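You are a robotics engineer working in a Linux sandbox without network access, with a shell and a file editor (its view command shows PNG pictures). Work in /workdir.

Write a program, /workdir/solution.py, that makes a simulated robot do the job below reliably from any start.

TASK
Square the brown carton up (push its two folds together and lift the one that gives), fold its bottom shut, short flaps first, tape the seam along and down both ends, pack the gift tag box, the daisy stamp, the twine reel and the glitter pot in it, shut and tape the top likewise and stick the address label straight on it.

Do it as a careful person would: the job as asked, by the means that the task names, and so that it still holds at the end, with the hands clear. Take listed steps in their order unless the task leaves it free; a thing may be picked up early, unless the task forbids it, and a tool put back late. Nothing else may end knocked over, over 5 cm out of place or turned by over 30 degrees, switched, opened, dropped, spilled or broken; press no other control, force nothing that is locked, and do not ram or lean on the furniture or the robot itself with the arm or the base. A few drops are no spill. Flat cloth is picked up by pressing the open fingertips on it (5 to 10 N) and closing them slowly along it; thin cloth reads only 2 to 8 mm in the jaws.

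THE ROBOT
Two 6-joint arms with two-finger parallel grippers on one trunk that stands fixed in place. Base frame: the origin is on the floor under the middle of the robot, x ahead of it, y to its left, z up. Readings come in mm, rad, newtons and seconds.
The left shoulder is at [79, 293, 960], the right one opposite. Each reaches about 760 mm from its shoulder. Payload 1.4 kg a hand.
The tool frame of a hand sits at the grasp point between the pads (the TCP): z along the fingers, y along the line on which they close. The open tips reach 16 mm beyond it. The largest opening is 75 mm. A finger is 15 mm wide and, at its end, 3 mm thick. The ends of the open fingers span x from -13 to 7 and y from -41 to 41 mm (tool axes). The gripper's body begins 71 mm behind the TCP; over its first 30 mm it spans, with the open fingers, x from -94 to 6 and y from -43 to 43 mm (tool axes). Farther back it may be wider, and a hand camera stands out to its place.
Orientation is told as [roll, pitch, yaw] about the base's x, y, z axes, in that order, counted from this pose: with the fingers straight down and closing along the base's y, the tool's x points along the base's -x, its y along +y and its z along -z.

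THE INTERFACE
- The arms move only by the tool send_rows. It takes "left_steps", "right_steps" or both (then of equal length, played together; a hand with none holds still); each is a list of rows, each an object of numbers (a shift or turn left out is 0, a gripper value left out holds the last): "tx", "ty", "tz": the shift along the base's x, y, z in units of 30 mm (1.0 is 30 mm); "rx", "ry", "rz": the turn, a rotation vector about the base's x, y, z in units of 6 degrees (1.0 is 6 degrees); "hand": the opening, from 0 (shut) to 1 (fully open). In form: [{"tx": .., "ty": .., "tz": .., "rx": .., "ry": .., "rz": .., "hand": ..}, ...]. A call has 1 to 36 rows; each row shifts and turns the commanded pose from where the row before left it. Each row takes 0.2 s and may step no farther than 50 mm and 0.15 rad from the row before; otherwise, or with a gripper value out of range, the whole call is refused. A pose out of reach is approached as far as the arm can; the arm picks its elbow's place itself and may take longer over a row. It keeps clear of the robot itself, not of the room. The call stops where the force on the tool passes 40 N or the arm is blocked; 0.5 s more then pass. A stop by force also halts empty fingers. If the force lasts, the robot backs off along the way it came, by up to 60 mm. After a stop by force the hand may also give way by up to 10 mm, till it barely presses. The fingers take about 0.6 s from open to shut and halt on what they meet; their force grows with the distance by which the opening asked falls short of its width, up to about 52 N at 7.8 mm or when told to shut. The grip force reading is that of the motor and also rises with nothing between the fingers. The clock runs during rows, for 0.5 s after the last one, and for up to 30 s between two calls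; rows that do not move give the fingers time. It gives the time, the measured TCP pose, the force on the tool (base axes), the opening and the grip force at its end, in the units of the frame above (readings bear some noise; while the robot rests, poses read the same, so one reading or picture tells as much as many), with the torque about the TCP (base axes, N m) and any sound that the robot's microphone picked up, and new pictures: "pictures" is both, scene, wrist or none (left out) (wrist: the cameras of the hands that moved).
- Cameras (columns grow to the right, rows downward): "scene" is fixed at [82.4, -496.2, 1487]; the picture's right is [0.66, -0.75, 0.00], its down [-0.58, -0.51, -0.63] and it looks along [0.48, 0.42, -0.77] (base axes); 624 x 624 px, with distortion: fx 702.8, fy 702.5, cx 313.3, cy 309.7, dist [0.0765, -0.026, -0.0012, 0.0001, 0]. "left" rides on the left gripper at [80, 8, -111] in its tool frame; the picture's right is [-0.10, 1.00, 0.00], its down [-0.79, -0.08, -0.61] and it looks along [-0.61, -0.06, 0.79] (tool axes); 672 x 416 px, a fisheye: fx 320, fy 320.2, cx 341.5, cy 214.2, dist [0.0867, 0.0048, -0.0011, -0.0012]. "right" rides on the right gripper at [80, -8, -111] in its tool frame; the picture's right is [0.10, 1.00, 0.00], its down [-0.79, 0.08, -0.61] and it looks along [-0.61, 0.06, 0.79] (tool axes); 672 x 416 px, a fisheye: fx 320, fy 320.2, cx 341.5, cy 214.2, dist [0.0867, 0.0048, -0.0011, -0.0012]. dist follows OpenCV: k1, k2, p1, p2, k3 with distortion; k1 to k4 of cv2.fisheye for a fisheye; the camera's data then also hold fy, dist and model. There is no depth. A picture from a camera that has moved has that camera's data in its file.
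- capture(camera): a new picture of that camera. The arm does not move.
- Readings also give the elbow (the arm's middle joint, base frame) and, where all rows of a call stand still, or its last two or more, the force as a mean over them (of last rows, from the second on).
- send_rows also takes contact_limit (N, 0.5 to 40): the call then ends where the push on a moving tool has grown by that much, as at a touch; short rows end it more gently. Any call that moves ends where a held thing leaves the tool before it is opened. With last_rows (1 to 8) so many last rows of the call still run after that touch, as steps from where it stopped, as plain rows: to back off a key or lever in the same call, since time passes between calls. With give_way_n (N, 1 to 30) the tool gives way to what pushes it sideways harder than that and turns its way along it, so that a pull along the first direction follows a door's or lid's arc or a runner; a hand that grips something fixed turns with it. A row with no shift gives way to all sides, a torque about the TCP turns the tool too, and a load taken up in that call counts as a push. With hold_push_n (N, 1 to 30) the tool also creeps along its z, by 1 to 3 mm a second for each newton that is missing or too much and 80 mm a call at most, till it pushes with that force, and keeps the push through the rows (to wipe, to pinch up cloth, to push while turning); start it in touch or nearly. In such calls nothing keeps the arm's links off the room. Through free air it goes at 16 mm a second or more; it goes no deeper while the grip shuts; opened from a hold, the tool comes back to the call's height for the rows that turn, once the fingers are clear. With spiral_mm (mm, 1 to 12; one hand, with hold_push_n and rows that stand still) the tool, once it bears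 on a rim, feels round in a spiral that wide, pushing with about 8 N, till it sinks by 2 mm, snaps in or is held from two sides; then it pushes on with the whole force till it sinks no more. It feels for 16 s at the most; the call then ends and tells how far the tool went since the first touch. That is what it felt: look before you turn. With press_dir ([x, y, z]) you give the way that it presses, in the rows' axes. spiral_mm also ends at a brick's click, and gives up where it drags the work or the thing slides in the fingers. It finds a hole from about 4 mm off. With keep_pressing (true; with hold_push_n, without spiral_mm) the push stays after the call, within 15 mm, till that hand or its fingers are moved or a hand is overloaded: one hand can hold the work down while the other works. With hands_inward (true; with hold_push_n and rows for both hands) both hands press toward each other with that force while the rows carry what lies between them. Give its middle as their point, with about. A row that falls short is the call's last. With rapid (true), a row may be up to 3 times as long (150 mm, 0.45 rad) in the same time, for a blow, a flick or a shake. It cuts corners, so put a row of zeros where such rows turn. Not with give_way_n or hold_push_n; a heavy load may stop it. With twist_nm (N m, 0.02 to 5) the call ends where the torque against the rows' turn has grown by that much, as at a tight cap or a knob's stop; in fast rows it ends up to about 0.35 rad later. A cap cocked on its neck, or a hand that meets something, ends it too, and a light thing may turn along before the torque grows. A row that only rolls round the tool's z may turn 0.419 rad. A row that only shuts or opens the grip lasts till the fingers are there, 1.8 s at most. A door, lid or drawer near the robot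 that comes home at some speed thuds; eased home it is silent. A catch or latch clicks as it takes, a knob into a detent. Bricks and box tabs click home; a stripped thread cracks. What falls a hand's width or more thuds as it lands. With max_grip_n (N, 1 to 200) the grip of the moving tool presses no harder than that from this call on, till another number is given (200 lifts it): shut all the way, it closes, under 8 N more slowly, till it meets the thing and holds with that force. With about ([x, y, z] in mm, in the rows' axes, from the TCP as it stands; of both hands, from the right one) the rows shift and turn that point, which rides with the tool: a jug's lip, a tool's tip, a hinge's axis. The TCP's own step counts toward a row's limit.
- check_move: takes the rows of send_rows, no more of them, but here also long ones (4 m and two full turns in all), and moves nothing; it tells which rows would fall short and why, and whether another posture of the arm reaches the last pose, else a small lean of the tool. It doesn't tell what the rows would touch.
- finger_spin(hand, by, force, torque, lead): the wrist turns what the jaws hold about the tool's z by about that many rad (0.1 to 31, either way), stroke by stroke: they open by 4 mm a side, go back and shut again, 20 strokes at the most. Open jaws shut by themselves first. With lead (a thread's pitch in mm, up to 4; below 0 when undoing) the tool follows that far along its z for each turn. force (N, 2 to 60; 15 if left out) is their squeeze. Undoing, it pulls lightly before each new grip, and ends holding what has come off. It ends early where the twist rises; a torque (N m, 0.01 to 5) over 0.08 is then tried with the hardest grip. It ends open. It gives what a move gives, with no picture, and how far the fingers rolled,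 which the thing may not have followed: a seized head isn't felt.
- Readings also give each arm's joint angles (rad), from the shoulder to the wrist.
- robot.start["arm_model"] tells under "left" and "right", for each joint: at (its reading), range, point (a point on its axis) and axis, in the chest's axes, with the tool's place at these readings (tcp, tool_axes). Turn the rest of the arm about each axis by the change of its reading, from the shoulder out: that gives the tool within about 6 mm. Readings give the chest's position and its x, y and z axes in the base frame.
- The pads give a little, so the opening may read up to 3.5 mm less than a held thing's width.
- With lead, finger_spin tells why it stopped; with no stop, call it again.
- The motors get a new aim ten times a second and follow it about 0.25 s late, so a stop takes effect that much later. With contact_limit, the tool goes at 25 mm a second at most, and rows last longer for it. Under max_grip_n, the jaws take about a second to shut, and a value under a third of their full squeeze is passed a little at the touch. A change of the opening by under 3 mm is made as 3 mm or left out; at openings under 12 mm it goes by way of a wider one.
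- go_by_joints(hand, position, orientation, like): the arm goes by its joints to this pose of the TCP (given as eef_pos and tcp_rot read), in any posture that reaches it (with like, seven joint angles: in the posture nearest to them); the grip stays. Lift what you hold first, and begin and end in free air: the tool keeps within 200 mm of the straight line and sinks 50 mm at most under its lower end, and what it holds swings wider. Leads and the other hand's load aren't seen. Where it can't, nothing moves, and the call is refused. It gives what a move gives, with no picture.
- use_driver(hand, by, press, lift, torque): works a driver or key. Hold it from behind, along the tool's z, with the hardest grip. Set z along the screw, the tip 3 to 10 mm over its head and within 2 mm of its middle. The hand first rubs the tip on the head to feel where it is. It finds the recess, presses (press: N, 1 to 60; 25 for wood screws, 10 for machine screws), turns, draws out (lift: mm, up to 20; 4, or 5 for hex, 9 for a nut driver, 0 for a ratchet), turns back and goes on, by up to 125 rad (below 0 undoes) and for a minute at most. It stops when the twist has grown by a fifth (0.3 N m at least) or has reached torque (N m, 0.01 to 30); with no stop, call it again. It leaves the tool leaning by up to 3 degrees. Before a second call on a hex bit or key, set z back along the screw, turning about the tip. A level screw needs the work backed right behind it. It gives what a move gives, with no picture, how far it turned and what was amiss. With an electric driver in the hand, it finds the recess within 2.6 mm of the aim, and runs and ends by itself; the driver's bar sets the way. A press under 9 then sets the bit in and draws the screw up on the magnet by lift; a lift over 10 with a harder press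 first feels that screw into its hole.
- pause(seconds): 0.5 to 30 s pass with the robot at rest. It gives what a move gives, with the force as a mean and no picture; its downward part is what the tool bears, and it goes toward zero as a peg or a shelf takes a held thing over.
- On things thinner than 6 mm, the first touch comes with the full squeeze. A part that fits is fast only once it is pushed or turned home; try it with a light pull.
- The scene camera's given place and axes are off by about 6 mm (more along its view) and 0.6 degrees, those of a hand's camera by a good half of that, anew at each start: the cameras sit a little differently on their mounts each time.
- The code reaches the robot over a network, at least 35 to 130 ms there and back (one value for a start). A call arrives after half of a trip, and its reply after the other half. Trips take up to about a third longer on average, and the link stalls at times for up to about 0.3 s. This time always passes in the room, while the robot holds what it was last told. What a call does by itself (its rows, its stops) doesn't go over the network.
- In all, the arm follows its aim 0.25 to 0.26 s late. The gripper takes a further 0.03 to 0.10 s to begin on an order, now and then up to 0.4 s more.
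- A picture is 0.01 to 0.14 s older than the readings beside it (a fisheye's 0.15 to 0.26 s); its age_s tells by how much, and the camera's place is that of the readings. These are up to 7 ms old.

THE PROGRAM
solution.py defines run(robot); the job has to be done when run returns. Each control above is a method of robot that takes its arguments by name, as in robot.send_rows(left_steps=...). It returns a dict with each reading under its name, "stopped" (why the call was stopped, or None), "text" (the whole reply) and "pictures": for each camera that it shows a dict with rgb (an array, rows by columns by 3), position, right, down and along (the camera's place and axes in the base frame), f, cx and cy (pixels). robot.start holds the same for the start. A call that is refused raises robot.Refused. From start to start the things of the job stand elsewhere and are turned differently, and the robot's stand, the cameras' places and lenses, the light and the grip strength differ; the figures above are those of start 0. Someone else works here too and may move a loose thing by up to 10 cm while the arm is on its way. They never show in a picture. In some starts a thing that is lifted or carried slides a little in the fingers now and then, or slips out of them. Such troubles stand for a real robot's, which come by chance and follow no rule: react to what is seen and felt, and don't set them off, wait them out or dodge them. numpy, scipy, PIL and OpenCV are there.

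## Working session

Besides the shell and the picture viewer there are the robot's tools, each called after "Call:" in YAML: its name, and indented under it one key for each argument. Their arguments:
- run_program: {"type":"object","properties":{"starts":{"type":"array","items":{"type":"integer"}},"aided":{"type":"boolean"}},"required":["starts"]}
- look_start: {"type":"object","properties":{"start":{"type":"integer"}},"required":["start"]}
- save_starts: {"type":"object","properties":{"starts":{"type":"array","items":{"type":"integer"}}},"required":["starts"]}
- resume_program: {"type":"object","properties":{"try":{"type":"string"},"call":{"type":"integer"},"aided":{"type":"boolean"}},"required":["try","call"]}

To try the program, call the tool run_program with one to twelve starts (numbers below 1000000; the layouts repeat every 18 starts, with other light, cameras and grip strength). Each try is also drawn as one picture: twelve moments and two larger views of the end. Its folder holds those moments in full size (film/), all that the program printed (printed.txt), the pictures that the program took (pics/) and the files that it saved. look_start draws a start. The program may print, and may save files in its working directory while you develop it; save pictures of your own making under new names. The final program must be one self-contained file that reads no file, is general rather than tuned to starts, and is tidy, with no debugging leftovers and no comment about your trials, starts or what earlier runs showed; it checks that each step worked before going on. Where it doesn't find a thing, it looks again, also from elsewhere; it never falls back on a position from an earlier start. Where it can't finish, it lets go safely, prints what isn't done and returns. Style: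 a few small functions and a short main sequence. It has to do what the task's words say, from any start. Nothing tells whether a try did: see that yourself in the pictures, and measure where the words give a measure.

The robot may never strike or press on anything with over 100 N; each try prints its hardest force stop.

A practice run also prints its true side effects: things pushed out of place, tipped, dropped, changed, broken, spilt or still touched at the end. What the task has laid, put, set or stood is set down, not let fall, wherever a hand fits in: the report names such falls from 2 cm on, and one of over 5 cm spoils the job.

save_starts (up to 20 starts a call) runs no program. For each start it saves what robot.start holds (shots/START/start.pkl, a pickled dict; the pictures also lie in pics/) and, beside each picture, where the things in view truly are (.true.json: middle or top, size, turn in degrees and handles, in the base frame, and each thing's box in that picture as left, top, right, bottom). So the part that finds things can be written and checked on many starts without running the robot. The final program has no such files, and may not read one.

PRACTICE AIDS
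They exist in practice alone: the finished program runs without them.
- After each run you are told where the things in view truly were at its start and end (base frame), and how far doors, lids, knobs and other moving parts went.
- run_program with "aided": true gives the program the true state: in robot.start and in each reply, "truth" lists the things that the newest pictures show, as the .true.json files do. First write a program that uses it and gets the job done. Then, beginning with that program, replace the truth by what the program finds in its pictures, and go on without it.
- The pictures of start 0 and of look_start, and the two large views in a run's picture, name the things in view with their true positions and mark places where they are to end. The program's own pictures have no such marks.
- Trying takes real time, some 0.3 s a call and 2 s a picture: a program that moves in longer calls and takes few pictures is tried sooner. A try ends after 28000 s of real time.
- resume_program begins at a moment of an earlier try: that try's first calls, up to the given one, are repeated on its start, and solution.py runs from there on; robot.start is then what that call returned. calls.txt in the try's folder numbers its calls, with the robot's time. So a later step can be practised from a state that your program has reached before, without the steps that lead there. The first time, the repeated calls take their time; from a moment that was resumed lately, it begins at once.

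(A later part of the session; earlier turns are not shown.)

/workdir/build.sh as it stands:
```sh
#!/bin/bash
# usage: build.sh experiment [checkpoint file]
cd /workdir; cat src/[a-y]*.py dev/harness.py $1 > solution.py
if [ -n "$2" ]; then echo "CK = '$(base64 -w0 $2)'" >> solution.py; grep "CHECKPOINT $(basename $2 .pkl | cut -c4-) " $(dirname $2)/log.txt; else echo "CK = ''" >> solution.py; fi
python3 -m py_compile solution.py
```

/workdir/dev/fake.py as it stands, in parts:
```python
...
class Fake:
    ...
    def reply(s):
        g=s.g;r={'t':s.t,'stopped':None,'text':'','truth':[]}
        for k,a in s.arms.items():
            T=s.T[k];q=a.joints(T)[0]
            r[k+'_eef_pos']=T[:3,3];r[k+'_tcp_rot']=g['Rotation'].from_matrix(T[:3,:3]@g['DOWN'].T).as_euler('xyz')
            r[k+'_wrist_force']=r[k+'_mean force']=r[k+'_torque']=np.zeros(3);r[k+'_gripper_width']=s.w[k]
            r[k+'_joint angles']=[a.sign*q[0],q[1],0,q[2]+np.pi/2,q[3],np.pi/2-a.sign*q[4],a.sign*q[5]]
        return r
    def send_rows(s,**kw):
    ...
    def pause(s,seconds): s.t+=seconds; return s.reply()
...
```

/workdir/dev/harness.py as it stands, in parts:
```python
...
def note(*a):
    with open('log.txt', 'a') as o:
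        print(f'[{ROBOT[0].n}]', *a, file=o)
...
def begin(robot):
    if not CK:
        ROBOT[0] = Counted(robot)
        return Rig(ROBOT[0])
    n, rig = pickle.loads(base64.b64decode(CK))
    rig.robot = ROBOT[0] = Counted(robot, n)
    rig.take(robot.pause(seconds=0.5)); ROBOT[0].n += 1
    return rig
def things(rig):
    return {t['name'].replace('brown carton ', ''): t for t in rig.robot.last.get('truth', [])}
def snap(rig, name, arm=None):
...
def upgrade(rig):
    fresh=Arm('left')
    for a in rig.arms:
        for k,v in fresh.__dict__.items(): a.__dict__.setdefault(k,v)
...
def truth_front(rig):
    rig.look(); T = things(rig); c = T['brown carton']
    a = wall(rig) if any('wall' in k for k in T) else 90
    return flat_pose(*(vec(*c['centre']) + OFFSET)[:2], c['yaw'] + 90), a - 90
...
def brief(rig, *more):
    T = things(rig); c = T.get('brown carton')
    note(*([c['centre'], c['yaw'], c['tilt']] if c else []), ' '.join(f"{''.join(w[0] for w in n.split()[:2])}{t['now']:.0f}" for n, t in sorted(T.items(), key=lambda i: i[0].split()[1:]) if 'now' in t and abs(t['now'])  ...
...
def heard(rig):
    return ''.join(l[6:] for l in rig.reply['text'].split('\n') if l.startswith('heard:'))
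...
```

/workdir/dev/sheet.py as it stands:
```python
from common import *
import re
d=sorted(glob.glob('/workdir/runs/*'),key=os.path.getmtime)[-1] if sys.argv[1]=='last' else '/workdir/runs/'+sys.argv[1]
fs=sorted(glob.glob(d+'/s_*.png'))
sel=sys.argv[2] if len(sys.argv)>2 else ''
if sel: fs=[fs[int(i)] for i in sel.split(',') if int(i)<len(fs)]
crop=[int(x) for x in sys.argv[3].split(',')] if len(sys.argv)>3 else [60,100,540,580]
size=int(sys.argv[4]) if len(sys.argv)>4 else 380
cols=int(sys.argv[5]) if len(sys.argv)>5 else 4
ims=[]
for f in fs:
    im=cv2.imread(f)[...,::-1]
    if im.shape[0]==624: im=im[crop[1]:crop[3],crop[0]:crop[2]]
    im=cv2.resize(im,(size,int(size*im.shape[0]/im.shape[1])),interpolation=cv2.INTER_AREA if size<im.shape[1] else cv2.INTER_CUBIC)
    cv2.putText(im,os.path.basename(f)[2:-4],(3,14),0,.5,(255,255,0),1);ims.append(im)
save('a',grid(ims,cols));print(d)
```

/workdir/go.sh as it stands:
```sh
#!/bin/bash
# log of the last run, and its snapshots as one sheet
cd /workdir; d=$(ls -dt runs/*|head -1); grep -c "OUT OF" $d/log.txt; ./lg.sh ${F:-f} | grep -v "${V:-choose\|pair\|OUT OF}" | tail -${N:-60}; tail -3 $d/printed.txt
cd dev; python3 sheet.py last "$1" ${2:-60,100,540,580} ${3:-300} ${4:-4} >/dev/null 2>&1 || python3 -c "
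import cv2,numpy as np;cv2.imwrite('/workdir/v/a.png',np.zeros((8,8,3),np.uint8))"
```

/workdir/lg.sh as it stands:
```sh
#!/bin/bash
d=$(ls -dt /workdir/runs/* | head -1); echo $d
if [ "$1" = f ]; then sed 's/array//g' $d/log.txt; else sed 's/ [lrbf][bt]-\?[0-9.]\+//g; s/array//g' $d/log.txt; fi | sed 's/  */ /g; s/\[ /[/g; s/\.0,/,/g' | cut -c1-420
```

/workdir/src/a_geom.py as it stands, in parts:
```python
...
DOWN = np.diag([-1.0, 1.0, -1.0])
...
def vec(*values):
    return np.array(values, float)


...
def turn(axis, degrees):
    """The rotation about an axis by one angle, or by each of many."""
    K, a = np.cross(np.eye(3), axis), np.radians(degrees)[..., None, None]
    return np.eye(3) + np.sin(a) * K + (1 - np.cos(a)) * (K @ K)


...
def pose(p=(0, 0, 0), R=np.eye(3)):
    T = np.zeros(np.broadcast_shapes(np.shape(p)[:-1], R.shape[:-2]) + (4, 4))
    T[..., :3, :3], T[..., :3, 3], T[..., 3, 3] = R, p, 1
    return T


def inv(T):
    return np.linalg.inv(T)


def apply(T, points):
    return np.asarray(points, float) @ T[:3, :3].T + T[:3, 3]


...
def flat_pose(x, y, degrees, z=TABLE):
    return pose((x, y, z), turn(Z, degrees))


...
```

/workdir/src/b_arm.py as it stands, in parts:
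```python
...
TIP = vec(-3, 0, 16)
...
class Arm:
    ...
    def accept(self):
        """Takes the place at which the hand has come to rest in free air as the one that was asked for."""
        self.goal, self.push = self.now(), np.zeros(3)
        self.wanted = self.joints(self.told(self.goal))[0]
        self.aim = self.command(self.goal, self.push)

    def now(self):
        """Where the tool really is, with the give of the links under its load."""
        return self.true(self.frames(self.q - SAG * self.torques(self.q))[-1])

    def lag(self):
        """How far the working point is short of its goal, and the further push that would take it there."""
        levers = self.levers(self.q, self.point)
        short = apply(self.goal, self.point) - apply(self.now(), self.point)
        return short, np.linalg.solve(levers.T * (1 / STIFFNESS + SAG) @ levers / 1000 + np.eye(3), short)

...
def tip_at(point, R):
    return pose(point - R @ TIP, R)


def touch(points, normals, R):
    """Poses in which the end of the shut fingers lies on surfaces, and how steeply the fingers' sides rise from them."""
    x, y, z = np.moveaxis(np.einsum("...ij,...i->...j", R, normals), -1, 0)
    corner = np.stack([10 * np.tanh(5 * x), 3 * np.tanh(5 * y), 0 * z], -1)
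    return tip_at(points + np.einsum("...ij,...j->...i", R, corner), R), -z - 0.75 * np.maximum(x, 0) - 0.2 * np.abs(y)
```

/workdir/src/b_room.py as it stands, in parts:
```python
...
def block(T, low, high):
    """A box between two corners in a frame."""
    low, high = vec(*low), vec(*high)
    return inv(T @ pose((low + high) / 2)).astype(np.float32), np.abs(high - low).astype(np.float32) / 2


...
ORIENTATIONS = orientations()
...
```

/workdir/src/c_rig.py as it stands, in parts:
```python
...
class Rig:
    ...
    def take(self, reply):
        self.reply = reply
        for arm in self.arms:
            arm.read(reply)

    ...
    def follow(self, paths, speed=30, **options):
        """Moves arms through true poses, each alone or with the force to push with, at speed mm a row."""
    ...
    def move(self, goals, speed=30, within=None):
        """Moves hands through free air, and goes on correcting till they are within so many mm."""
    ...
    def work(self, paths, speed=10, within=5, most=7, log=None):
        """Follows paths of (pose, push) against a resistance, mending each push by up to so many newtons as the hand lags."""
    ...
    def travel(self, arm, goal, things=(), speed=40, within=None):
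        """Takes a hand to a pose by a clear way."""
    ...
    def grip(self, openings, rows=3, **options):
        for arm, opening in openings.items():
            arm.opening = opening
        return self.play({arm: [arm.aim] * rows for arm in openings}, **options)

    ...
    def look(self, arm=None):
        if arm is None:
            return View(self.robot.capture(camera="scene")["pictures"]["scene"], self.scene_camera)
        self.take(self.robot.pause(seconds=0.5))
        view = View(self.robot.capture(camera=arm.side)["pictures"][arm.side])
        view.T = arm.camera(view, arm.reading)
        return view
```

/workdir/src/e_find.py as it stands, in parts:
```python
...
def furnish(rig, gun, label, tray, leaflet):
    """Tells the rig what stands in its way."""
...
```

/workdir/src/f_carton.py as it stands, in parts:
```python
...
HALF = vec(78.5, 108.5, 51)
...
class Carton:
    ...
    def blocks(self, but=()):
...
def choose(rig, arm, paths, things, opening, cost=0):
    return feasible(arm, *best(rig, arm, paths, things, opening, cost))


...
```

View /workdir/v/a.png

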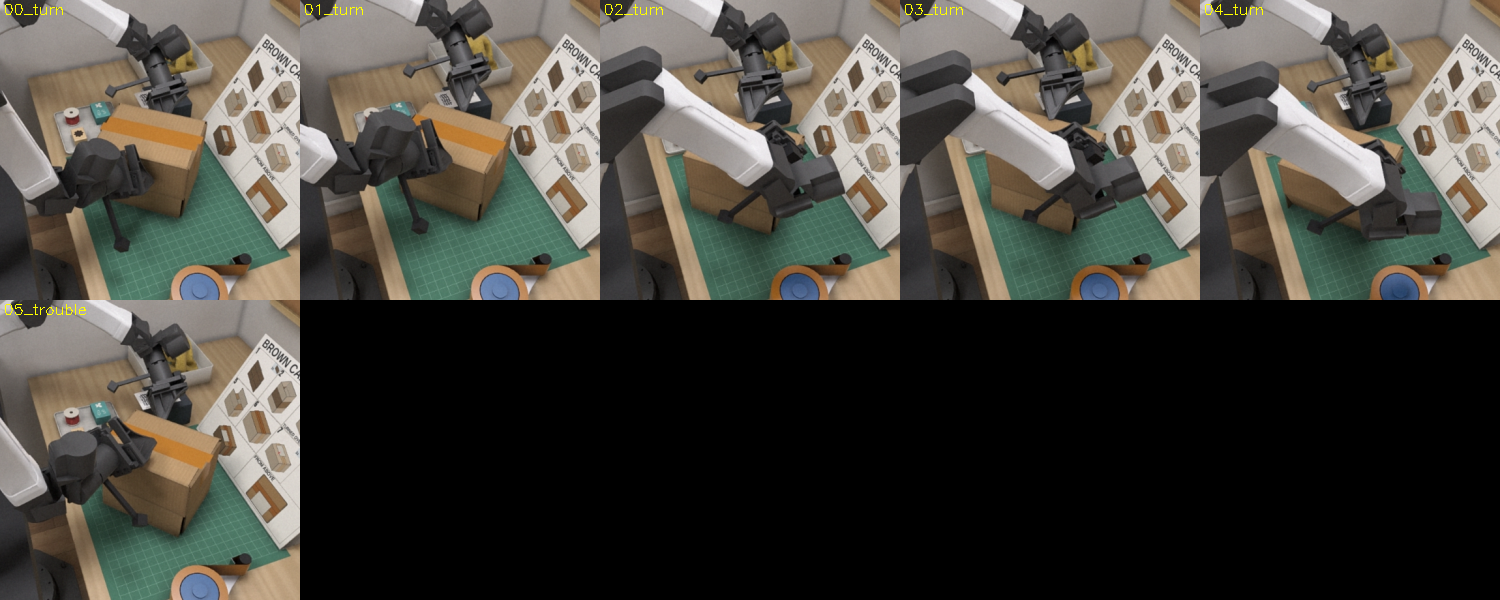

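```bash
cd /workdir; cat dev/e8.py; for r in 074 075 076 077; do echo == $r; sed 's/array//g; s/  */ /g; s/np.float64//g' runs/${r}_start16/log.txt | cut -c1-260 | tail -32; done; ls runs/077_start16
```

```text
STOP=''
def job(rig):
    L,R=rig.arms
    for a in rig.arms: a.push=np.zeros(3);a.accept();a.aim=a.reading
    rig.look(); c=things(rig)['brown carton']; p=vec(*c['centre'])+OFFSET; p[2]=897.5
    F=flat_pose(p[0],p[1],59,819); body=[block(F,(-130,-110,-79),(55,110,79))]
    rig.move({a:pose(vec(0,0,70)-a.sign*40*F[:3,1])@a.goal for a in rig.arms})
    rig.rest(R,body)
    rig.grip({L:0})
    for lean,axis,f in ((25,0,10),(45,0,10),(45,90,10),(25,90,10)):
        Rm=turn(Z,L.bearing(p))@turn(Y,-lean)@turn(Z,axis)@DOWN
        T=touch(p+vec(0,0,0)+40*F[:3,1]-10*F[:3,0],Z,Rm)[0]
        rig.travel(L,pose(25*Z)@T,body,within=3)
        rig.follow({L:[(T,-f*Z)]},speed=8)
        rig.look()
        for d in (0,-12,-24,-36,-12,12,0):
            rig.follow({L:[(pose(d*F[:3,1])@T,-f*Z)]},speed=8)
            brief(rig,lean,axis,d,apply(inv(F)@L.now(),TIP),L.force@F[:3,:3])
        rig.follow({L:[T,pose(25*Z)@T]},speed=8)
def run(robot):
    rig=begin(robot); upgrade(rig)
    try: job(rig)
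    except SystemExit: pass
    except Trouble as e: note('TROUBLE',e); snap(rig,'trouble')
== 074
[350] CHECKPOINT tip t 0
[350] smooth left 0 38.6 [7.1 5.4 3.6 3.6 4.8 5.4 5.3 5.2 5.2 5.1 5.1 4.9 4.6 4.9 5.2 5.3 5.4 5.5 4.4 4.4 5.1] along [ 41.9 -64.1 -64.3 41.9 -64.1 -64.3] cam [-74.7 -64.6 15.7]
[350] smooth right 0 29.3 [7.3 6.6 5.1 5.1 6.2 6.8 6.8 6.8 6.9 6.9 6.9 6.9 7. 6.9 6.9 6.9 6.9 6.9 6.8 6.8 8. ] along [ 18.8 74.3 -64.3 18.8 74.3 -64.3] cam [-89. 40.6 20.8]
[361] turn ([422.0, -191.0, 866.0], -36.0, 90) lb90 rb90 fb90 bb90 lt-0 rt1 ft1 bt0 lw88 rw88 bw92 | L [ 336.5 -105.6 838.1] [-9.5 7.2 0.2] R [ 521.2 -240.6 837.9] [13.2 -8.1 -1.9]
[363] turn ([410.0, -140.0, 866.0], -66.0, 90) lb90 fb90 rb90 bb90 lt-0 ft0 rt1 lw88 rw88 bw92 | L [386.2 -13.2 856.8] [-1.7 0.1 1.6] R [ 386.4 -198.4 844.2] [ 3.3 -1.3 -1.5]
[365] turn ([410.0, -140.0, 866.0], -66.0, 90) lb90 fb90 rb90 bb90 lt-0 ft0 rt1 lw88 rw88 bw92 | L [384.9 -12.9 913.1] [-0.8 -0.5 -2.1] R [ 387.4 -198.5 905.3] [ 1.1 -0.9 -1.6]
[367] turn ([410.0, -140.0, 866.0], -66.0, 90) lb90 fb90 rb90 bb90 lt-0 ft0 rt1 lw88 rw88 bw92 | L [384.1 -11.5 924.1] [-0.8 -1.4 -3.4] R [ 387.1 -198.4 916.6] [-0.8 -0.9 -1.4]
[369] turn ([410.0, -140.0, 866.0], -66.0, 90) lb90 fb90 rb90 bb90 ft0 lt-0 lw88 rw88 | L [290.8 -9.9 931.7] [ 4.6 -1.5 0.3] R [ 287.5 -202.8 920.9] [ 4.5 -3. -0.8]
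[371] turn ([410.0, -140.0, 866.0], -66.0, 90) lb90 fb90 rb90 bb90 ft0 lt-0 lw88 rw88 | L [286.7 -6.4 891. ] [-2.2 1.9 2. ] R [ 286.3 -203. 887.5] [0. 1.2 1.7]
[373] turn ([410.0, -140.0, 866.0], -66.0, 90) lb90 fb90 rb90 bb90 lt-0 ft0 rt1 lw88 rw88 bw92 | L [383.4 -8.2 894.1] [-6.2 2.2 0.2] R [ 386.9 -198.6 892.6] [-4. 0.7 0.5]
[375] turn ([478.0, -162.0, 866.0], -50.0, 90) lb90 fb90 rb90 bb90 lt-0 ft0 rt1 bt0 lw88 rw88 bw92 | L [475.3 -14.3 824.9] [-4.5 1.5 2.1] R [ 484.5 -191.2 826.5] [-5.6 0.7 1.8]
[377] turn ([479.0, -162.0, 866.0], -50.0, 90) lb90 fb90 rb90 lt-0 ft0 rt1 lw88 rw88 bw92 | L [493.5 41.9 814.1] [ 2.7 -1.5 -2.5] R [ 495.2 -248.1 821.8] [-5.6 3.1 0.5]
[378] locate [ 528.8 -114.7 866. ] h 40.0 shear 0.0 moved 116.4 39.8 tilt 90
[378] CHECKPOINT stand t 601.7
== 075
[351] choose right 29 of 1182 mark 4.0 cost -3.1 along [ 18.8 74.3 -64.3] cam [-89. 40.6 20.8]
[363] [419.0, -190.0, 866.0] -37.0 90 lb90 rb90 fb90 bb90 lw88 10 0 L [-43.9 113.5 -3. ] [-10. 9.9 1.1] R [ -41.3 -114.1 0.9] [17.1 -9.9 -1.2]
[364] [420.0, -190.0, 866.0] -37.0 90 rb90 lb90 fb90 bb90 lw88 10 -12 L [-43.5 113.6 -13.8] [-8.9 6.1 1.1] R [ -41.3 -113.7 -7.7] [ 6.4 -6.2 0.5]
[365] [420.0, -190.0, 866.0] -37.0 90 rb90 lb90 fb90 bb90 lw88 10 -24 L [-43.2 113.3 -26.7] [-10.3 8.5 1.9] R [ -41.4 -114.1 -21.6] [ 7.2 -6.1 1.2]
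[366] [419.0, -190.0, 866.0] -37.0 90 rb90 lb90 fb90 bb90 lw88 10 -36 L [-43.5 113.4 -38.6] [-9.2 6.2 4.6] R [ -42. -113.5 -32.7] [ 6.8 -6.5 1.4]
[367] [420.0, -191.0, 866.0] -37.0 90 lb90 rb90 fb90 bb90 lw88 10 0 L [-42.7 112.2 -4.7] [-7.2 5. -5.9] R [ -40.9 -115.5 -1.9] [ 6.6 -5. -2.1]
[368] [420.0, -191.0, 866.0] -37.0 90 lb90 rb90 fb90 bb90 lw88 10 15 L [-41.7 112.1 11.3] [-8.5 7.4 -3.7] R [ -41.1 -115.2 13.1] [ 2.8 -3.6 -1.5]
[369] [421.0, -192.0, 867.0] -37.0 90 lb90 rb90 fb90 bb90 lw88 10 0 L [-42.1 111.2 -0.6] [-8.1 6.7 1.5] R [ -41.2 -115.6 3.6] [ 7.3 -6.5 1.6]
[370] [421.0, -192.0, 866.0] -37.0 90 lb90 rb90 fb90 bb90 lw87 0 0 L [-45.2 110.8 0. ] [-0.8 0.1 -3.2] R [ -41.7 -117.3 -2.5] [-0.2 0.5 0.6]
[372] locate [ 460.9 -134.9 866. ] h 53.0 shear -2.6 moved 3.8 1.0 tilt 90
[372] choose left 342 of 1182 mark 5.9 cost -8.5 along [ 64.1 -68.7 -34.2] cam [ 63.1 72.6 -27.4]
[372] choose right 26 of 1182 mark 2.7 cost -3.6 along [ 25.5 95.1 -17.4] cam [-96.6 25.9 -0. ]
[384] [423.0, -193.0, 866.0] -36.0 90 rb90 lb90 fb90 bb90 lw88 10 0 L [ 1. 112.7 -0.8] [-10.6 8.8 3.3] R [ 5.2 -115.5 5.2] [15.4 -8.7 -2.7]
[385] [423.0, -192.0, 867.0] -36.0 90 rb90 lb90 fb90 bb90 lw88 10 -12 L [ 1.3 113.4 -13.9] [-10.7 10.7 3. ] R [ 4.4 -114.4 -4.3] [ 0.8 -0.3 1.9]
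[386] [424.0, -193.0, 866.0] -36.0 90 rb90 lb90 fb90 bb90 lw87 10 -24 L [ 1. 111.7 -24.5] [-10. 8. 3.] R [ 5.4 -116.4 -16.8] [11.1 -7.9 -1.3]
[387] [424.0, -194.0, 867.0] -36.0 90 rb90 lb90 fb90 bb90 lw87 10 -36 L [ 1.9 111.2 -35.4] [-9.1 8.6 4.1] R [ 5.7 -116.9 -24.2] [ 4.3 -4. 1.5]
[388] [423.0, -193.0, 867.0] -36.0 90 rb90 lb90 fb90 bb90 lw87 10 0 L [ 3. 112.1 -5.4] [-8.3 4.6 -3.5] R [ 5.1 -115.5 4.4] [12.3 -7.1 -2.3]
[389] [423.0, -193.0, 867.0] -36.0 90 rb90 lb90 fb90 bb90 lw87 10 15 L [ 2.9 112.1 11.1] [-8.1 6.1 -3.6] R [ 4.7 -115.2 18.4] [ 7.7 -4.1 -2. ]
[390] [424.0, -194.0, 867.0] -36.0 90 rb90 lb90 fb90 bb90 lw87 10 0 L [ 2.8 111.6 -0.5] [-6.8 5.6 2.3] R [ 5.4 -116.2 10. ] [ 7.9 -5.6 1.3]
[391] [423.0, -194.0, 866.0] -37.0 90 rb90 lb90 fb90 bb90 lw87 0 0 L [ 0.6 111.5 -0.9] [-0.9 -0.8 0.8] R [ 4. -116.4 1.5] [-3.2 2.4 0.8]
[393] locate [ 462.9 -136.9 866. ] h 53.0 shear -2.6 moved 2.8 0.0 tilt 90
[393] choose left 24 of 143 mark 5.8 cost -6.8 along [ 82.1 -47.2 -32.1] cam [ -8. 46.3 -88.3]
[393] choose right 3 of 143 mark 3.9 cost -3.4 along [ 25.8 91.1 -32.1] cam [-94.4 30.9 11.7]
[403] [426.0, -197.0, 866.0] -35.0 90 rb90 lb90 fb90 bb90 lw87 10 0 L [ 4.1 113.3 -3.2] [-10. 10.1 1.9] R [ 6.5 -115.5 1.7] [ 5.5 -4.9 -0.5]
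[404] [426.0, -197.0, 866.0] -35.0 90 rb90 lb90 fb90 bb90 lw87 10 -12 L [ 6.2 113.1 -16.3] [-8.7 6.4 2.2] R [ 6.5 -115. -11.2] [ 0.9 -2.3 2.4]
[405] [425.0, -197.0, 866.0] -35.0 90 rb90 lb90 fb90 bb90 lw87 10 -24 L [ 5.6 114.2 -29.5] [-8.3 6.5 2.8] R [ 5.8 -114.9 -20.9] [ 7.1 -5.5 0.9]
[406] [426.0, -197.0, 867.0] -35.0 90 rb90 lb90 fb90 rt4 lw87 10 -36 L [ 5.4 113. -37.8] [-9. 7. 3.7] R [ 6.1 -114.8 -35.5] [ 2.8 -2.1 1.6]
[407] [444.0, -173.0, 902.0] -35.0 105 lb90 rb90 fb90 bb90 rt7 lw87 10 0 L [ 6.5 113.2 -7.7] [-7.4 7.2 -3.1] R [ 5.6 -114.4 -5.4] [ 1.5 -1.5 -1.9]
[408] [453.0, -161.0, 918.0] -35.0 114 lb90 rb90 fb90 bb90 rt6 lw87 10 15 L [ 6.4 112.9 8.5] [-7.4 5.6 -3.8] R [ 6.5 -115.1 9.2] [11.9 -7.3 -2.9]
[409] [556.0, -65.0, 940.0] -37.0 159 rb90 fb90 lb90 bt2 lw87 10 0 L [ 0.7 95.6 27. ] [-3.1 4.1 1.9] R [ 13.5 -81.4 4.2] [ 0.8 -0.5 1.8]
[410] [522.0, -73.0, 932.0] -35.0 154 lb90 rb90 fb90 bt2 lw87 0 0 L [ 4.1 109.5 -1.2] [0.7 0.2 2.2] R [ 6.5 -112.3 -1.6] [-9.5 3.9 1. ]
[412] locate [498.5 -99.9 900. ] h 59.0 shear -2.6 moved 61.5 6.0 tilt 178
== 076
[351] choose left 188 of 1188 mark 5.3 cost -8.5 along [ 64.1 -68.7 -34.2] cam [ 63.1 72.6 -27.4]
[351] choose right 27 of 1182 mark 4.5 cost -3.1 along [ 18.8 74.3 -64.3] cam [-89. 40.6 20.8]
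[360] [421.0, -191.0, 866.0] -37.0 90 lb90 rb90 fb90 bb90 lw88 10 0 L [-63.3 112.4 0.3] [-11. 8.8 0.1] R [ -60.8 -115. 1.8] [13.3 -8.1 -0.9]
[361] [421.0, -192.0, 866.0] -37.0 90 lb90 rb90 fb90 bb90 lw88 10 -12 L [-62.3 111.8 -10.7] [-9.5 9.1 2.1] R [ -61.5 -115.6 -7.1] [ 6.4 -6.2 1.3]
[362] [421.0, -192.0, 866.0] -37.0 90 lb90 rb90 fb90 bb90 lw88 10 -24 L [-61.9 111.9 -24. ] [-8.1 7.7 1. ] R [ -61.4 -115.4 -23.1] [ 7.3 -5.8 0. ]
[363] [421.0, -192.0, 866.0] -37.0 90 lb90 rb90 fb90 bb90 lw88 10 -36 L [-62.1 111.4 -34.1] [-9.3 9.3 2.8] R [ -61.3 -115.5 -32.1] [ 6.7 -5.9 1.1]
[364] [422.0, -193.0, 866.0] -37.0 90 lb90 rb90 fb90 bb90 lw88 10 -10 L [-62.1 110.2 -10.7] [-6.2 0.9 -6.1] R [ -60.6 -117.3 -10.3] [ 5.8 -5.5 -2. ]
[365] [422.0, -193.0, 866.0] -37.0 90 lb90 rb90 fb90 bb90 lw88 10 0 L [-62. 110.4 0.2] [-6.9 4.4 -3. ] R [ -60.5 -117.5 -0.3] [ 7.7 -6.1 -1.4]
[366] [422.0, -193.0, 866.0] -37.0 90 lb90 rb90 fb90 bb90 lw87 0 -10 L [-64.2 110.5 -7.9] [ 0.7 -0.6 2.3] R [ -60. -118. -7.5] [ 2.4 -1.1 1.6]
[368] locate [ 461.9 -135.9 866. ] h 53.0 shear -2.6 moved 5.2 1.0 tilt 90
[368] choose left 209 of 1182 mark 5.5 cost -8.5 along [ 64.1 -68.7 -34.2] cam [ 63.1 72.6 -27.4]
[368] choose right 22 of 1182 mark 3.8 cost -2.9 along [ 18.8 74.3 -64.3] cam [-89. 40.6 20.8]
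[380] [423.0, -200.0, 866.0] -35.0 90 lb90 rb90 fb90 bb90 lw88 10 0 L [-56.6 111.2 2.4] [-13.7 12.7 1.5] R [ -48.9 -115.4 3.8] [17.2 -9.7 -0.6]
[381] [421.0, -200.0, 868.0] -36.0 90 rb90 lb90 fb90 bb90 lw88 10 -12 L [-53.8 112.5 -13.4] [-12.2 8.7 5.2] R [ -50.1 -113.9 -4. ] [ 4.9 -6.2 2.2]
[382] [421.0, -200.0, 868.0] -36.0 90 rb90 lb90 fb90 bb90 lw88 10 -24 L [-53.8 112.5 -25.9] [-12.1 11.5 2.7] R [ -50.2 -113.7 -15.9] [ 9.5 -8.6 2. ]
[383] [420.0, -199.0, 869.0] -36.0 90 rb90 lb90 fb90 bb90 lw88 10 -36 L [-52.9 113.3 -39.2] [-12. 11. 1.7] R [ -50.6 -113. -28.5] [ 8.7 -7.3 0.5]
[384] [422.0, -201.0, 867.0] -36.0 90 rb90 lb90 fb90 bb90 lw87 10 -10 L [-53.7 110.6 -13.8] [-10. 6.1 -3. ] R [ -49.2 -115.8 -6.5] [10.7 -7.4 -1.7]
[385] [422.0, -201.0, 867.0] -36.0 90 lb90 rb90 fb90 bb90 lw87 10 0 L [-53.7 110.7 -3.4] [-9.5 7.1 -2.9] R [ -49.1 -116. 2.5] [ 8.7 -7.3 -1.1]
[386] [424.0, -202.0, 866.0] -36.0 90 lb90 rb90 fb90 bb90 lw87 0 -10 L [-55.9 109.5 -4.9] [-2.2 1.7 2.8] R [ -48.6 -117.1 -2.3] [ 3. -1.5 0.4]
[388] locate [ 460.9 -144. 866. ] h 54.0 shear -2.6 moved 8.2 1.0 tilt 90
== 077
[362] [549.0, -35.0, 900.0] -32.0 178 fb90 lb90 bb90 lw87 25 0 0 [-13.5 39. 88.3] [-1.3 -5.6 13.9]
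[363] [549.0, -35.0, 900.0] -32.0 178 fb90 lb90 bb90 lw87 25 0 -12 [-13.4 25.3 108.7] [ 0.1 6. 16.5]
[364] [549.0, -35.0, 900.0] -32.0 178 fb90 lb90 bb90 lw87 25 0 -24 [-12.8 32.3 90.2] [ 0.1 4. 15. ]
[365] [549.0, -35.0, 900.0] -32.0 178 fb90 lb90 bb90 lw87 25 0 -36 [-12.7 33.3 87. ] [-0.4 5.3 16.1]
[366] [549.0, -35.0, 900.0] -32.0 178 fb90 lb90 bb90 lw88 25 0 -12 [-12.7 32.4 88.9] [-0.6 4.8 15. ]
[367] [549.0, -35.0, 900.0] -32.0 178 fb90 lb90 bb90 lw88 25 0 12 [-11. 52.3 68.3] [-1.6 -6. 14.5]
[368] [549.0, -35.0, 900.0] -32.0 178 fb90 lb90 bb90 lw88 25 0 0 [-11.4 38.9 86.2] [-1. 9.9 15.6]
[374] [548.0, -35.0, 895.0] -32.0 180 fb90 lb90 bb90 rb90 lw88 45 0 0 [-8.8 46.4 85.1] [-0.1 2.5 15.2]
[375] [549.0, -35.0, 895.0] -32.0 180 fb90 lb90 bb90 rb90 lw88 45 0 -12 [-6.4 45.8 83.4] [-0.1 11.8 14.4]
[376] [561.0, -44.0, 895.0] -32.0 180 fb90 lb90 bb90 rb90 lw88 45 0 -24 [-7.4 30.5 83.8] [ 0.3 9.8 13.2]
[377] [572.0, -52.0, 895.0] -32.0 180 fb90 lb90 bb90 rb90 lw88 45 0 -36 [-8.3 17.3 83.4] [ 0.1 9.9 12.1]
[378] [572.0, -52.0, 895.0] -32.0 180 fb90 lb90 bb90 rb90 lw88 45 0 -12 [-11.8 19.1 85.3] [-0.5 -7.2 8.6]
[379] [557.0, -43.0, 905.0] -32.0 174 fb90 lb90 bb90 rb90 lw88 45 0 12 [-11.6 39.2 89.9] [ 0.1 -4.1 7.4]
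[380] [565.0, -48.0, 900.0] -32.0 177 fb90 lb90 bb90 rb90 lw88 45 0 0 [-8.9 29.3 86.9] [-0.2 -2.9 9.7]
[386] [570.0, -51.0, 895.0] -32.0 180 lb90 fb90 bb90 lw88 45 90 0 [-10.1 47.9 78.8] [-0.2 2.5 11.7]
[387] [578.0, -59.0, 895.0] -32.0 180 lb90 fb90 bb90 lw88 45 90 -12 [-11.9 37. 79.2] [0.2 8.2 8.9]
[388] [587.0, -66.0, 895.0] -32.0 180 lb90 fb90 bb90 lw88 45 90 -24 [-12.8 25.5 79.3] [-0. 7.6 9.6]
[389] [596.0, -72.0, 895.0] -32.0 180 lb90 fb90 bb90 lw88 45 90 -36 [-14.1 14.2 78.6] [ 0.4 10. 8.4]
[390] [585.0, -65.0, 903.0] -32.0 175 lb90 fb90 bb90 lw88 45 90 -12 [-14. 27.7 82.7] [-0.4 -6.9 6.7]
[391] [562.0, -51.0, 914.0] -32.0 166 lb90 fb90 bb90 lw88 45 90 12 [-12.3 52.8 82.9] [ 0.3 -3.4 6.9]
[392] [574.0, -58.0, 909.0] -32.0 171 lb90 fb90 bb90 lw88 45 90 0 [-11.1 41.1 81.3] [-0.7 4.9 7.1]
[399] [588.0, -67.0, 895.0] -32.0 180 lb90 fb90 bb90 lw88 25 90 0 [-8.7 48.8 78.2] [ 0.9 -0.2 15.9]
[400] [588.0, -67.0, 895.0] -32.0 180 lb90 fb90 bb90 lw88 25 90 -12 [-8.7 48.4 77.4] [ 0.3 11. 13.1]
[401] [588.0, -67.0, 895.0] -32.0 180 lb90 fb90 bb90 lw88 25 90 -24 [-7.6 47.9 78. ] [ 1.8 10.6 13.7]
[402] [600.0, -77.0, 895.0] -32.0 180 lb90 fb90 bb90 lw88 25 90 -36 [-9.5 32.2 78.3] [ 0.6 10.9 14.5]
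[403] [600.0, -77.0, 895.0] -32.0 180 lb90 fb90 bb90 lw88 25 90 -12 [-9.4 32.9 79.5] [ 0.5 -4.5 12.6]
[404] [585.0, -67.0, 906.0] -32.0 173 lb90 fb90 bb90 lw88 25 90 12 [-9. 51.1 78.9] [ 1.5 -5.2 12.3]
[405] [597.0, -75.0, 898.0] -32.0 178 lb90 fb90 bb90 lw88 25 90 0 [-9.1 39.7 77.2] [0.2 6.4 8.9]
calls.txt
film
film.png
log.txt
pics
printed.txt
solution.py
trace.txt
```

```bash
cd /workdir; cat > dev/e8.py <<'E'
STOP=''
def job(rig):
    L,R=rig.arms;c=rig.carton
    locate(rig,c)
    C=c.T;n=C[:3,0]
    axes=ORIENTATIONS[touch(Z,-n,ORIENTATIONS)[1]>0.5]
    P={}
    for arm,s in ((R,-1),(L,1)):
        axes=ORIENTATIONS[touch(Z,s*n,ORIENTATIONS)[1]>0.4]
        paths=touch(apply(C,[(s*(HALF[0]+o),0,-8) for o in (30,6,0)]),s*n,axes[:,None])[0]
        P[arm]=choose(rig,arm,paths,c.blocks(),0,0)
    rig.grip({L:0,R:0})
    for arm in P: rig.travel(arm,P[arm][0],c.blocks(),within=2)
    rig.move({arm:P[arm][1] for arm in P},speed=12,within=2)
    def go(f,y,z):
        rig.follow({a:[(pose(C[:3,:3]@vec(0,y,z))@P[a][2],a.sign*f*n)] for a in P},speed=8)
        rep((f,y,z))
    def rep(t):
        brief(rig,t,'L',apply(inv(C)@L.now(),TIP),L.force@C[:3,:3],'R',apply(inv(C)@R.now(),TIP),R.force@C[:3,:3],heard(rig))
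    rig.look()
    for f in (5,10,16):
        go(f,0,0)
        go(f,0,12);go(f,0,24)
        rig.take(rig.robot.pause(seconds=2));rep('pause')
        go(f,0,0);go(f,0,-12);go(f,0,-24);go(f,0,0)
        go(f,15,0);go(f,0,0)
    go(3,0,0)
    for dz in (0,0.2,0.2,-0.2,-0.2):
        rows=[dict(tz=dz)]*4
        rig.take(rig.robot.send_rows(left_steps=rows,right_steps=rows,hold_push_n=10,hands_inward=True,about=[float(x) for x in C[:3,3]-R.reading[:3,3]]));rep(('inward',dz))
        note(rig.reply['text'][-400:] if dz==0 else '')
    snap(rig,'end')
def run(robot):
    rig=begin(robot); upgrade(rig)
    try: job(rig)
    except SystemExit: pass
    except Trouble as e: note('TROUBLE',e); snap(rig,'trouble')
E
./build.sh dev/e8.py runs/069_start16/ck_tip.pkl
```

```text
[349] CHECKPOINT tip t 561.4
```

Call:
resume_program:
  try: "runs/069_start16"
  call: 349
  aided: true

```text
start 16: the program ran to its end; ended at 625 s after 47 calls; force stops 0; side effects: carton is still touched; carton back is still touched; carton left is still touched; picture: runs/079_start16/film.png
truly, at the start (base frame, mm): brown carton middle [425.0, -140.0, 742.0], turned -90.0 degrees; gift tag box middle [422.0, 160.0, 758.0], turned -90.0 degrees; brown carton inside top [380.0, -140.0, 818.0], turned -90.0 degrees; daisy stamp middle [338.0, 83.0, 756.0], turned -90.0 degrees; twine reel middle [338.0, 167.0, 761.0], turned -90.0 degrees; glitter pot middle [422.0, 75.0, 761.0], turned -90.0 degrees; address label middle [579.0, 105.0, 815.0], turned -90.0 degrees; brown carton left bottom flap middle [340.0, -110.0, 748.0], turned to 0.0 degrees (shut 90.0, open 0.0); brown carton front bottom flap middle [336.0, -140.0, 742.0], turned to 0.0 degrees (shut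 90.0, open 0.0); picking tray middle [380.0, 125.0, 746.0], turned -90.0 degrees; brown carton left wall middle [425.0, -110.0, 748.0], turned to 2.0 degrees (shut 90.0, open 0.0); brown carton back bottom flap middle [336.0, -290.0, 751.0], turned to 0.0 degrees (shut 90.0, open 0.0); brown carton left top flap middle [510.0, -110.0, 748.0], turned to 0.0 degrees (shut 90.0, open 0.0); brown carton back wall middle [425.0, -290.0, 751.0], turned to 178.0 degrees (shut 90.0, open 0.0); brown carton front top flap middle [514.0, -140.0, 742.0], turned to 0.0 degrees (shut 90.0, open 0.0); brown carton right bottom flap middle [340.0, -320.0, 744.0], turned to -0.0 degrees (shut 90.0, open 0.0)
truly, at the end (base frame, mm): brown carton middle [414.0, -138.0, 862.0], turned -66.0 degrees; gift tag box middle [422.0, 161.0, 758.0], turned -90.0 degrees; brown carton inside top [472.0, -113.0, 925.0], turned -66.0 degrees; daisy stamp middle [338.0, 84.0, 756.0], turned -90.0 degrees; twine reel middle [338.0, 168.0, 761.0], turned -90.0 degrees; glitter pot middle [422.0, 76.0, 761.0], turned -90.0 degrees; address label middle [579.0, 105.0, 815.0], turned -90.0 degrees; brown carton back wall middle [553.0, -84.0, 901.0], turned to 92.6 degrees (shut 90.0, open 0.0); brown carton back bottom flap middle [507.0, -104.0, 940.0], turned to 90.0 degrees (shut 90.0, open 0.0); brown carton front bottom flap middle [436.0, -129.0, 921.0], turned to 90.0 degrees (shut 90.0, open 0.0); brown carton front top flap middle [436.0, -129.0, 777.0], turned to 1.4 degrees (shut 90.0, open 0.0); brown carton back top flap middle [573.0, -75.0, 815.0], turned to 0.4 degrees (shut 90.0, open 0.0); brown carton right bottom flap middle [502.0, -178.0, 927.0], turned to 89.7 degrees (shut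 90.0, open 0.0); brown carton left bottom flap middle [444.0, -54.0, 927.0], turned to 89.7 degrees (shut 90.0, open 0.0); brown carton right wall middle [527.0, -209.0, 882.0], turned to 87.4 degrees (shut 90.0, open 0.0); brown carton left wall middle [441.0, -13.0, 882.0], turned to 87.4 degrees (shut 90.0, open 0.0)
truly, parts that move: brown carton left bottom flap turns from 90 (shut) to 0 (open) degrees: 0 at the start, 0 to 90 on the way, 89.7 at the end; brown carton front bottom flap turns from 90 (shut) to 0 (open) degrees: 0 at the start, 0 to 90.2 on the way, 90 at the end; brown carton left wall turns from 90 (shut) to 0 (open) degrees: 2 at the start, 2 to 87.5 on the way, 87.4 at the end; brown carton back bottom flap turns from 90 (shut) to 0 (open) degrees: 0 at the start, 0 to 90.3 on the way, 90 at the end; brown carton left top flap turns from 90 (shut) to 0 (open) degrees: 0 at the start, -0.5 to 0 on the way, -0.5 at the end; brown carton back wall turns from 90 (shut) to 0 (open) degrees: 178 at the start, 92.5 to 178 on the way, 92.6 at the end; brown carton front top flap turns from 90 (shut) to 0 (open) degrees: 0 at the start, -0.7 to 2.6 on the way, 1.4 at the end; brown carton right bottom flap turns from 90 (shut) to 0 (open) degrees: -0 at the start, -0 to 90 on the way, 89.7 at the end
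```

```bash
cd /workdir; F=x V=zzz N=60 ./go.sh "" 100,40,560,500 300 5 | sed 's/[lrb]w[0-9]* //g'
```

```text
0
/workdir/runs/079_start16
[351] locate [458.8 -131.6 866. ] h 52.0 shear -2.5 moved 0.0 0.0 tilt 90
[351] choose right 211 of 846 mark 6.3 cost 0.0 along [41.9 64.1 -64.3] cam [-38.9 76.6 51.1]
[351] choose left 38 of 844 mark 6.0 cost 0.0 along [19.1 -92. -34.2] cam [-97.4 -22.2 5.3]
[360] [416, -189, 866.0] -38.0 90 (5, 0, 0) L [83.8 -5.7 -7.1] [6.6 -4.7 -1.8] R [-84.4 -5.9 -13.6] [-7. 5.6 2.2] 
[361] [416, -189, 869.0] -38.0 91 (5, 0, 12) L [83.8 -4.4 1.9] [4.2 -0.8 -2.8] R [-84.8 -4.7 -6.5] [-3.1 -0. -4.7] 
[362] [417, -189, 867.0] -38.0 90 (5, 0, 24) L [84.1 -5.3 13.7] [5.1 -0.4 -2.9] R [-83.8 -5.2 6.3] [-4.6 -0.7 -3.4] 
[363] [417, -189, 867.0] -38.0 90 pause L [84.2 -5.8 14.4] [4.5 1.2 -0.5] R [-83.8 -5.2 6.3] [-4.4 -0. -3.5] 
[364] [418, -188, 866.0] -38.0 90 (5, 0, 0) L [85. -7.8 -1. ] [5.9 -2.8 1.6] R [-82. -6.6 -12.3] [-5.2 -0.2 2.4] 
[365] [418, -188, 866.0] -38.0 90 (5, 0, -12) L [85.2 -7.5 -13.8] [4.3 0.5 1. ] R [-81.9 -6.4 -24.1] [-5.8 -1.5 2.5] 
[366] [418, -188, 866.0] -38.0 90 (5, 0, -24) L [85.5 -6.5 -27.1] [3.3 6. 3.3] R [-82. -6.3 -36.4] [-5.6 -0.5 1.5] 
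[367] [415, -186, 869.0] -39.0 91 (5, 0, 0) L [85.1 -6.7 -9.5] [6.5 -6.7 -3.2] R [-82.8 -3.4 -17.2] [-4.4 0.5 -2.5] 
[368] [405, -179, 870.0] -39.0 91 (5, 15, 0) L [84.9 8. -10.9] [6.5 -6.2 -2.3] R [-83.5 8.9 -16.7] [-4.3 -6.7 -2.8] 
[369] [413, -183, 866.0] -39.0 90 (5, 0, 0) L [85.3 -7.3 0.8] [3. 5. 2.] R [-82.2 -5.2 -14.9] [-5. 5.4 0. ] 
[370] [413, -184, 867.0] -39.0 90 (10, 0, 0) L [85.1 -7.3 -2.1] [8.9 4.5 2. ] R [-81.9 -5.2 -14.9] [-8.9 1. -0.1] 
[371] [410, -182, 875.0] -40.0 92 (10, 0, 12) L [83.5 -6.3 -2. ] [10.9 -2. -3.5] R [-83.8 -2. -6.7] [-8.3 -2.3 -3.6] 
[372] [409, -182, 884.0] -39.0 91 (10, 0, 24) L [83.5 -6.3 13.3] [9.2 -0.4 -3.8] R [-83.4 -2.6 4.5] [-9.4 1.7 -3.5] 
[373] [410, -182, 884.0] -39.0 91 pause L [83.7 -6.8 14. ] [9.6 1.2 -2.6] R [-83.4 -2.7 5.2] [-9.4 2.1 -3.7] 
[374] [412, -183, 866.0] -40.0 89 (10, 0, 0) L [84.5 -8.8 -0.4] [9.8 0.1 1.6] R [-83.3 -4.4 -15.6] [-8.9 -0.3 2. ] 
[375] [414, -182, 866.0] -40.0 90 (10, 0, -12) L [87. -8.6 -12.9] [9.3 6.5 3.3] R [-80.5 -4.4 -19.1] [-10.5 0.4 3.8] 
[376] [414, -181, 866.0] -40.0 90 (10, 0, -24) L [87.1 -8.9 -25.7] [8.7 5.7 1.9] R [-80.9 -4.9 -30.7] [-9.4 0.2 1.9] 
[377] [410, -179, 883.0] -39.0 94 (10, 0, 0) L [84.7 -5.9 -12.7] [11. -4.8 -3.3] R [-82.1 -1.3 -12.9] [-9.4 0.9 -3.8] 
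[378] [403, -175, 873.0] -37.0 92 (10, 15, 0) L [85.6 8.9 -14.3] [8.9 -0.9 -1.1] R [-82.3 6.7 -12.8] [-8.8 -3.7 -1.6] 
[379] [409, -180, 869.0] -41.0 88 (10, 0, 0) L [84.1 -8.4 2.5] [6.6 5.2 1.1] R [-82.6 -1.2 -16.2] [-8.9 4.4 -0.7] 
[380] [408, -181, 868.0] -41.0 86 (16, 0, 0) L [83.9 -9.7 2.9] [12.6 5.3 2.4] R [-83.2 -0.8 -17.8] [-14.2 2.9 -0.2] 
[381] [406, -179, 875.0] -42.0 88 (16, 0, 12) L [82.7 -9.5 7.9] [16.9 -5.3 -1.6] R [-84.4 1.3 -9.3] [-14.7 1.7 -4.4] 
[382] [405, -179, 885.0] -43.0 85 (16, 0, 24) L [82.4 -10.6 25.5] [14.9 -2.6 -1.4] R [-84. 0.6 2.6] [-12.7 1.5 -4.9] 
[383] [405, -179, 885.0] -43.0 85 pause L [82.4 -10.6 25.5] [14.9 -2.5 -0.9] R [-84.1 0.8 2.7] [-13.9 1.4 -5. ] 
[384] [404, -180, 867.0] -43.0 84 (16, 0, 0) L [80.4 -10.2 6.8] [14.2 1. 2.5] R [-85.1 2.5 -18.9] [-14.6 0.2 0.3] 
[385] [407, -177, 866.0] -43.0 86 (16, 0, -12) L [84.7 -13.5 0.3] [15.7 -2.6 2.6] R [-81.4 1.6 -20. ] [-15. 3.6 4.5] 
[386] [411, -174, 866.0] -43.0 90 (16, 0, -24) L [88.5 -12.6 -20. ] [15.8 2.8 2.7] R [-77.2 1.6 -21.8] [-16.2 2.8 4.6] 
[387] [407, -172, 883.0] -42.0 97 (16, 0, 0) L [86.5 -6.3 -14.8] [16.6 -5.4 -4. ] R [-78.9 5.3 -4.2] [-15.8 3. -1.7] 
[388] [408, -169, 889.0] -38.0 99 (16, 15, 0) L [90.1 7.6 -16.5] [16.6 -6.3 -3.3] R [-75.2 7.7 4.8] [-13.9 -6.3 -0.7] 
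[389] [418, -175, 890.0] -37.0 99 (16, 0, 0) L [89.7 -2.4 -17.2] [15.2 5.7 -0.8] R [-73.8 -4.3 6.5] [-16. 6.2 2.3] 
[390] [417, -184, 866.0] -36.0 90 (3, 0, 0) L [87.5 -5.4 -12.2] [2.4 4.1 0.5] R [-79.6 -7.5 -9.4] [-1.6 0. 0.1] 
[391] [417, -177, 866.0] -39.0 90 ('inward', 0) L [90.5 -15.2 -10.3] [7.5 -2.3 0.2] R [-74.3 -5.5 -12.2] [-7.4 -0.2 3. ] 
[391] -0.03, -0.02, 0.08]
right_gripper_width: 0.0
right_grasp_force: 40.1
right_joint angles: [-0.133, 0.403, 0, 2.26, 0.054, 0.782, 1.34]
right_elbow: [181.7, -316.1, 1202.8]
left joints allow a turn about the tool's z of: [3.142, -0.873]
right joints allow a turn about the tool's z of: [0.524, -3.491]
chest position: [0, -0, 960.1]
chest axes: [[1, 0, 0.0], [0, 1, 0.0], [0, 0, 1.0]]
[392] [407, -162, 868.0] -52.0 88 ('inward', 0.2) L [88.9 -23.4 9.1] [9. -5.9 -2.8] R [-71.5 12.2 -10.1] [-6.9 1. -4.6] 
[392] 
[393] [403, -148, 881.0] -61.0 84 ('inward', 0.2) L [86.9 -32.3 36.9] [7.8 -2.8 -1.1] R [-63.9 23.6 4.7] [-10.2 6. -4.3] 
[393] 
[394] [409, -139, 869.0] -67.0 76 ('inward', -0.2) L [84.7 -43.8 42. ] [8.4 -0.7 4.2] R [-53.3 25.4 -8.7] [-9.8 4.5 0.5] 
[394] 
[395] [414, -138, 862.0] -66.0 75 ('inward', -0.2) L [86.1 -48.3 34.9] [13.2 2.1 6.6] R [-47.2 23.7 -22.8] [-16.3 3.8 7.2] 
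[395] 
[396] end ([414, -138, 862.0], -66, 75) | L [549.9 -93.5 900.9] [6.5 11.7 6.6] R [411.1 -154.3 843.2] [-13. -10.5 7.2]
```

```bash
cd /workdir; cat > dev/e8.py <<'E'
STOP=''
def job(rig):
    L,R=rig.arms
    L.accept();R.accept()
    furnish(rig,flat_pose(446,-527,0,769),flat_pose(570,103,0,815),flat_pose(371,123,0),flat_pose(659,-195,0))
    front,_=truth_front(rig)
    flat=[block(front, (-127, -255, 0), (127, 105, 8))]
    rig.grip({L:0,R:0})
    T=tip_at(apply(front,(0,60,9)),turn(Z,-40)@turn(Y,-10)@DOWN)
    rig.travel(L,pose(25*Z)@T,flat,within=3);rig.work({L:[(T,-25*Z)]})
    def test(name,p,Rm,opening=0,f=12):
        rig.grip({R:opening})
        T=touch(apply(front,p),Z,Rm)[0]
        rig.travel(R,pose(25*Z)@T,flat,within=3)
        rig.follow({R:[T,(T,-f*Z)]},speed=8)
        out=[]
        for d in ((25,0),(-25,0),(0,0),(0,25),(0,-25)):
            rig.follow({R:[(pose(vec(*d,0))@T,-f*Z)]},speed=6)
            out.append((R.lag()[0][:2].round(),R.force.round()))
        c=things(rig)['brown carton']
        note(name,c['centre'],*[f'{a}{b}' for a,b in out[:2]+out[3:]])
        rig.follow({R:[R.goal,pose(25*Z)@R.goal]},speed=8)
    rig.look()
    test('air',(0,-170,60),DOWN,f=0)
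    test('mat',(0,-295,0),DOWN)
    test('back',(0,-170,11),DOWN)
    test('flap',(-88,-170,11),DOWN)
    test('back open',(0,-170,11),DOWN,0.5)
    test('back y-35',(0,-170,11),turn(Y,-35)@DOWN)
    test('back y+20',(0,-170,11),turn(Y,20)@DOWN)
    test('back x35',(0,-170,11),turn(X,35)@DOWN)
    test('back 6N',(0,-170,11),DOWN,f=6)
    snap(rig,'end')
def run(robot):
    rig=begin(robot); upgrade(rig)
    try: job(rig)
    except SystemExit: pass
    except Trouble as e: note('TROUBLE',e); snap(rig,'trouble')
E
ls runs/012_start16/*.pkl; ./build.sh dev/e8.py runs/012_start16/ck_cal.pkl
```

```text
runs/012_start16/ck_cal.pkl
runs/012_start16/ck_gave.pkl
runs/012_start16/joints.pkl
runs/012_start16/s_00_start.pkl
runs/012_start16/s_01_pushed.pkl
[56] CHECKPOINT cal t 74.8
```

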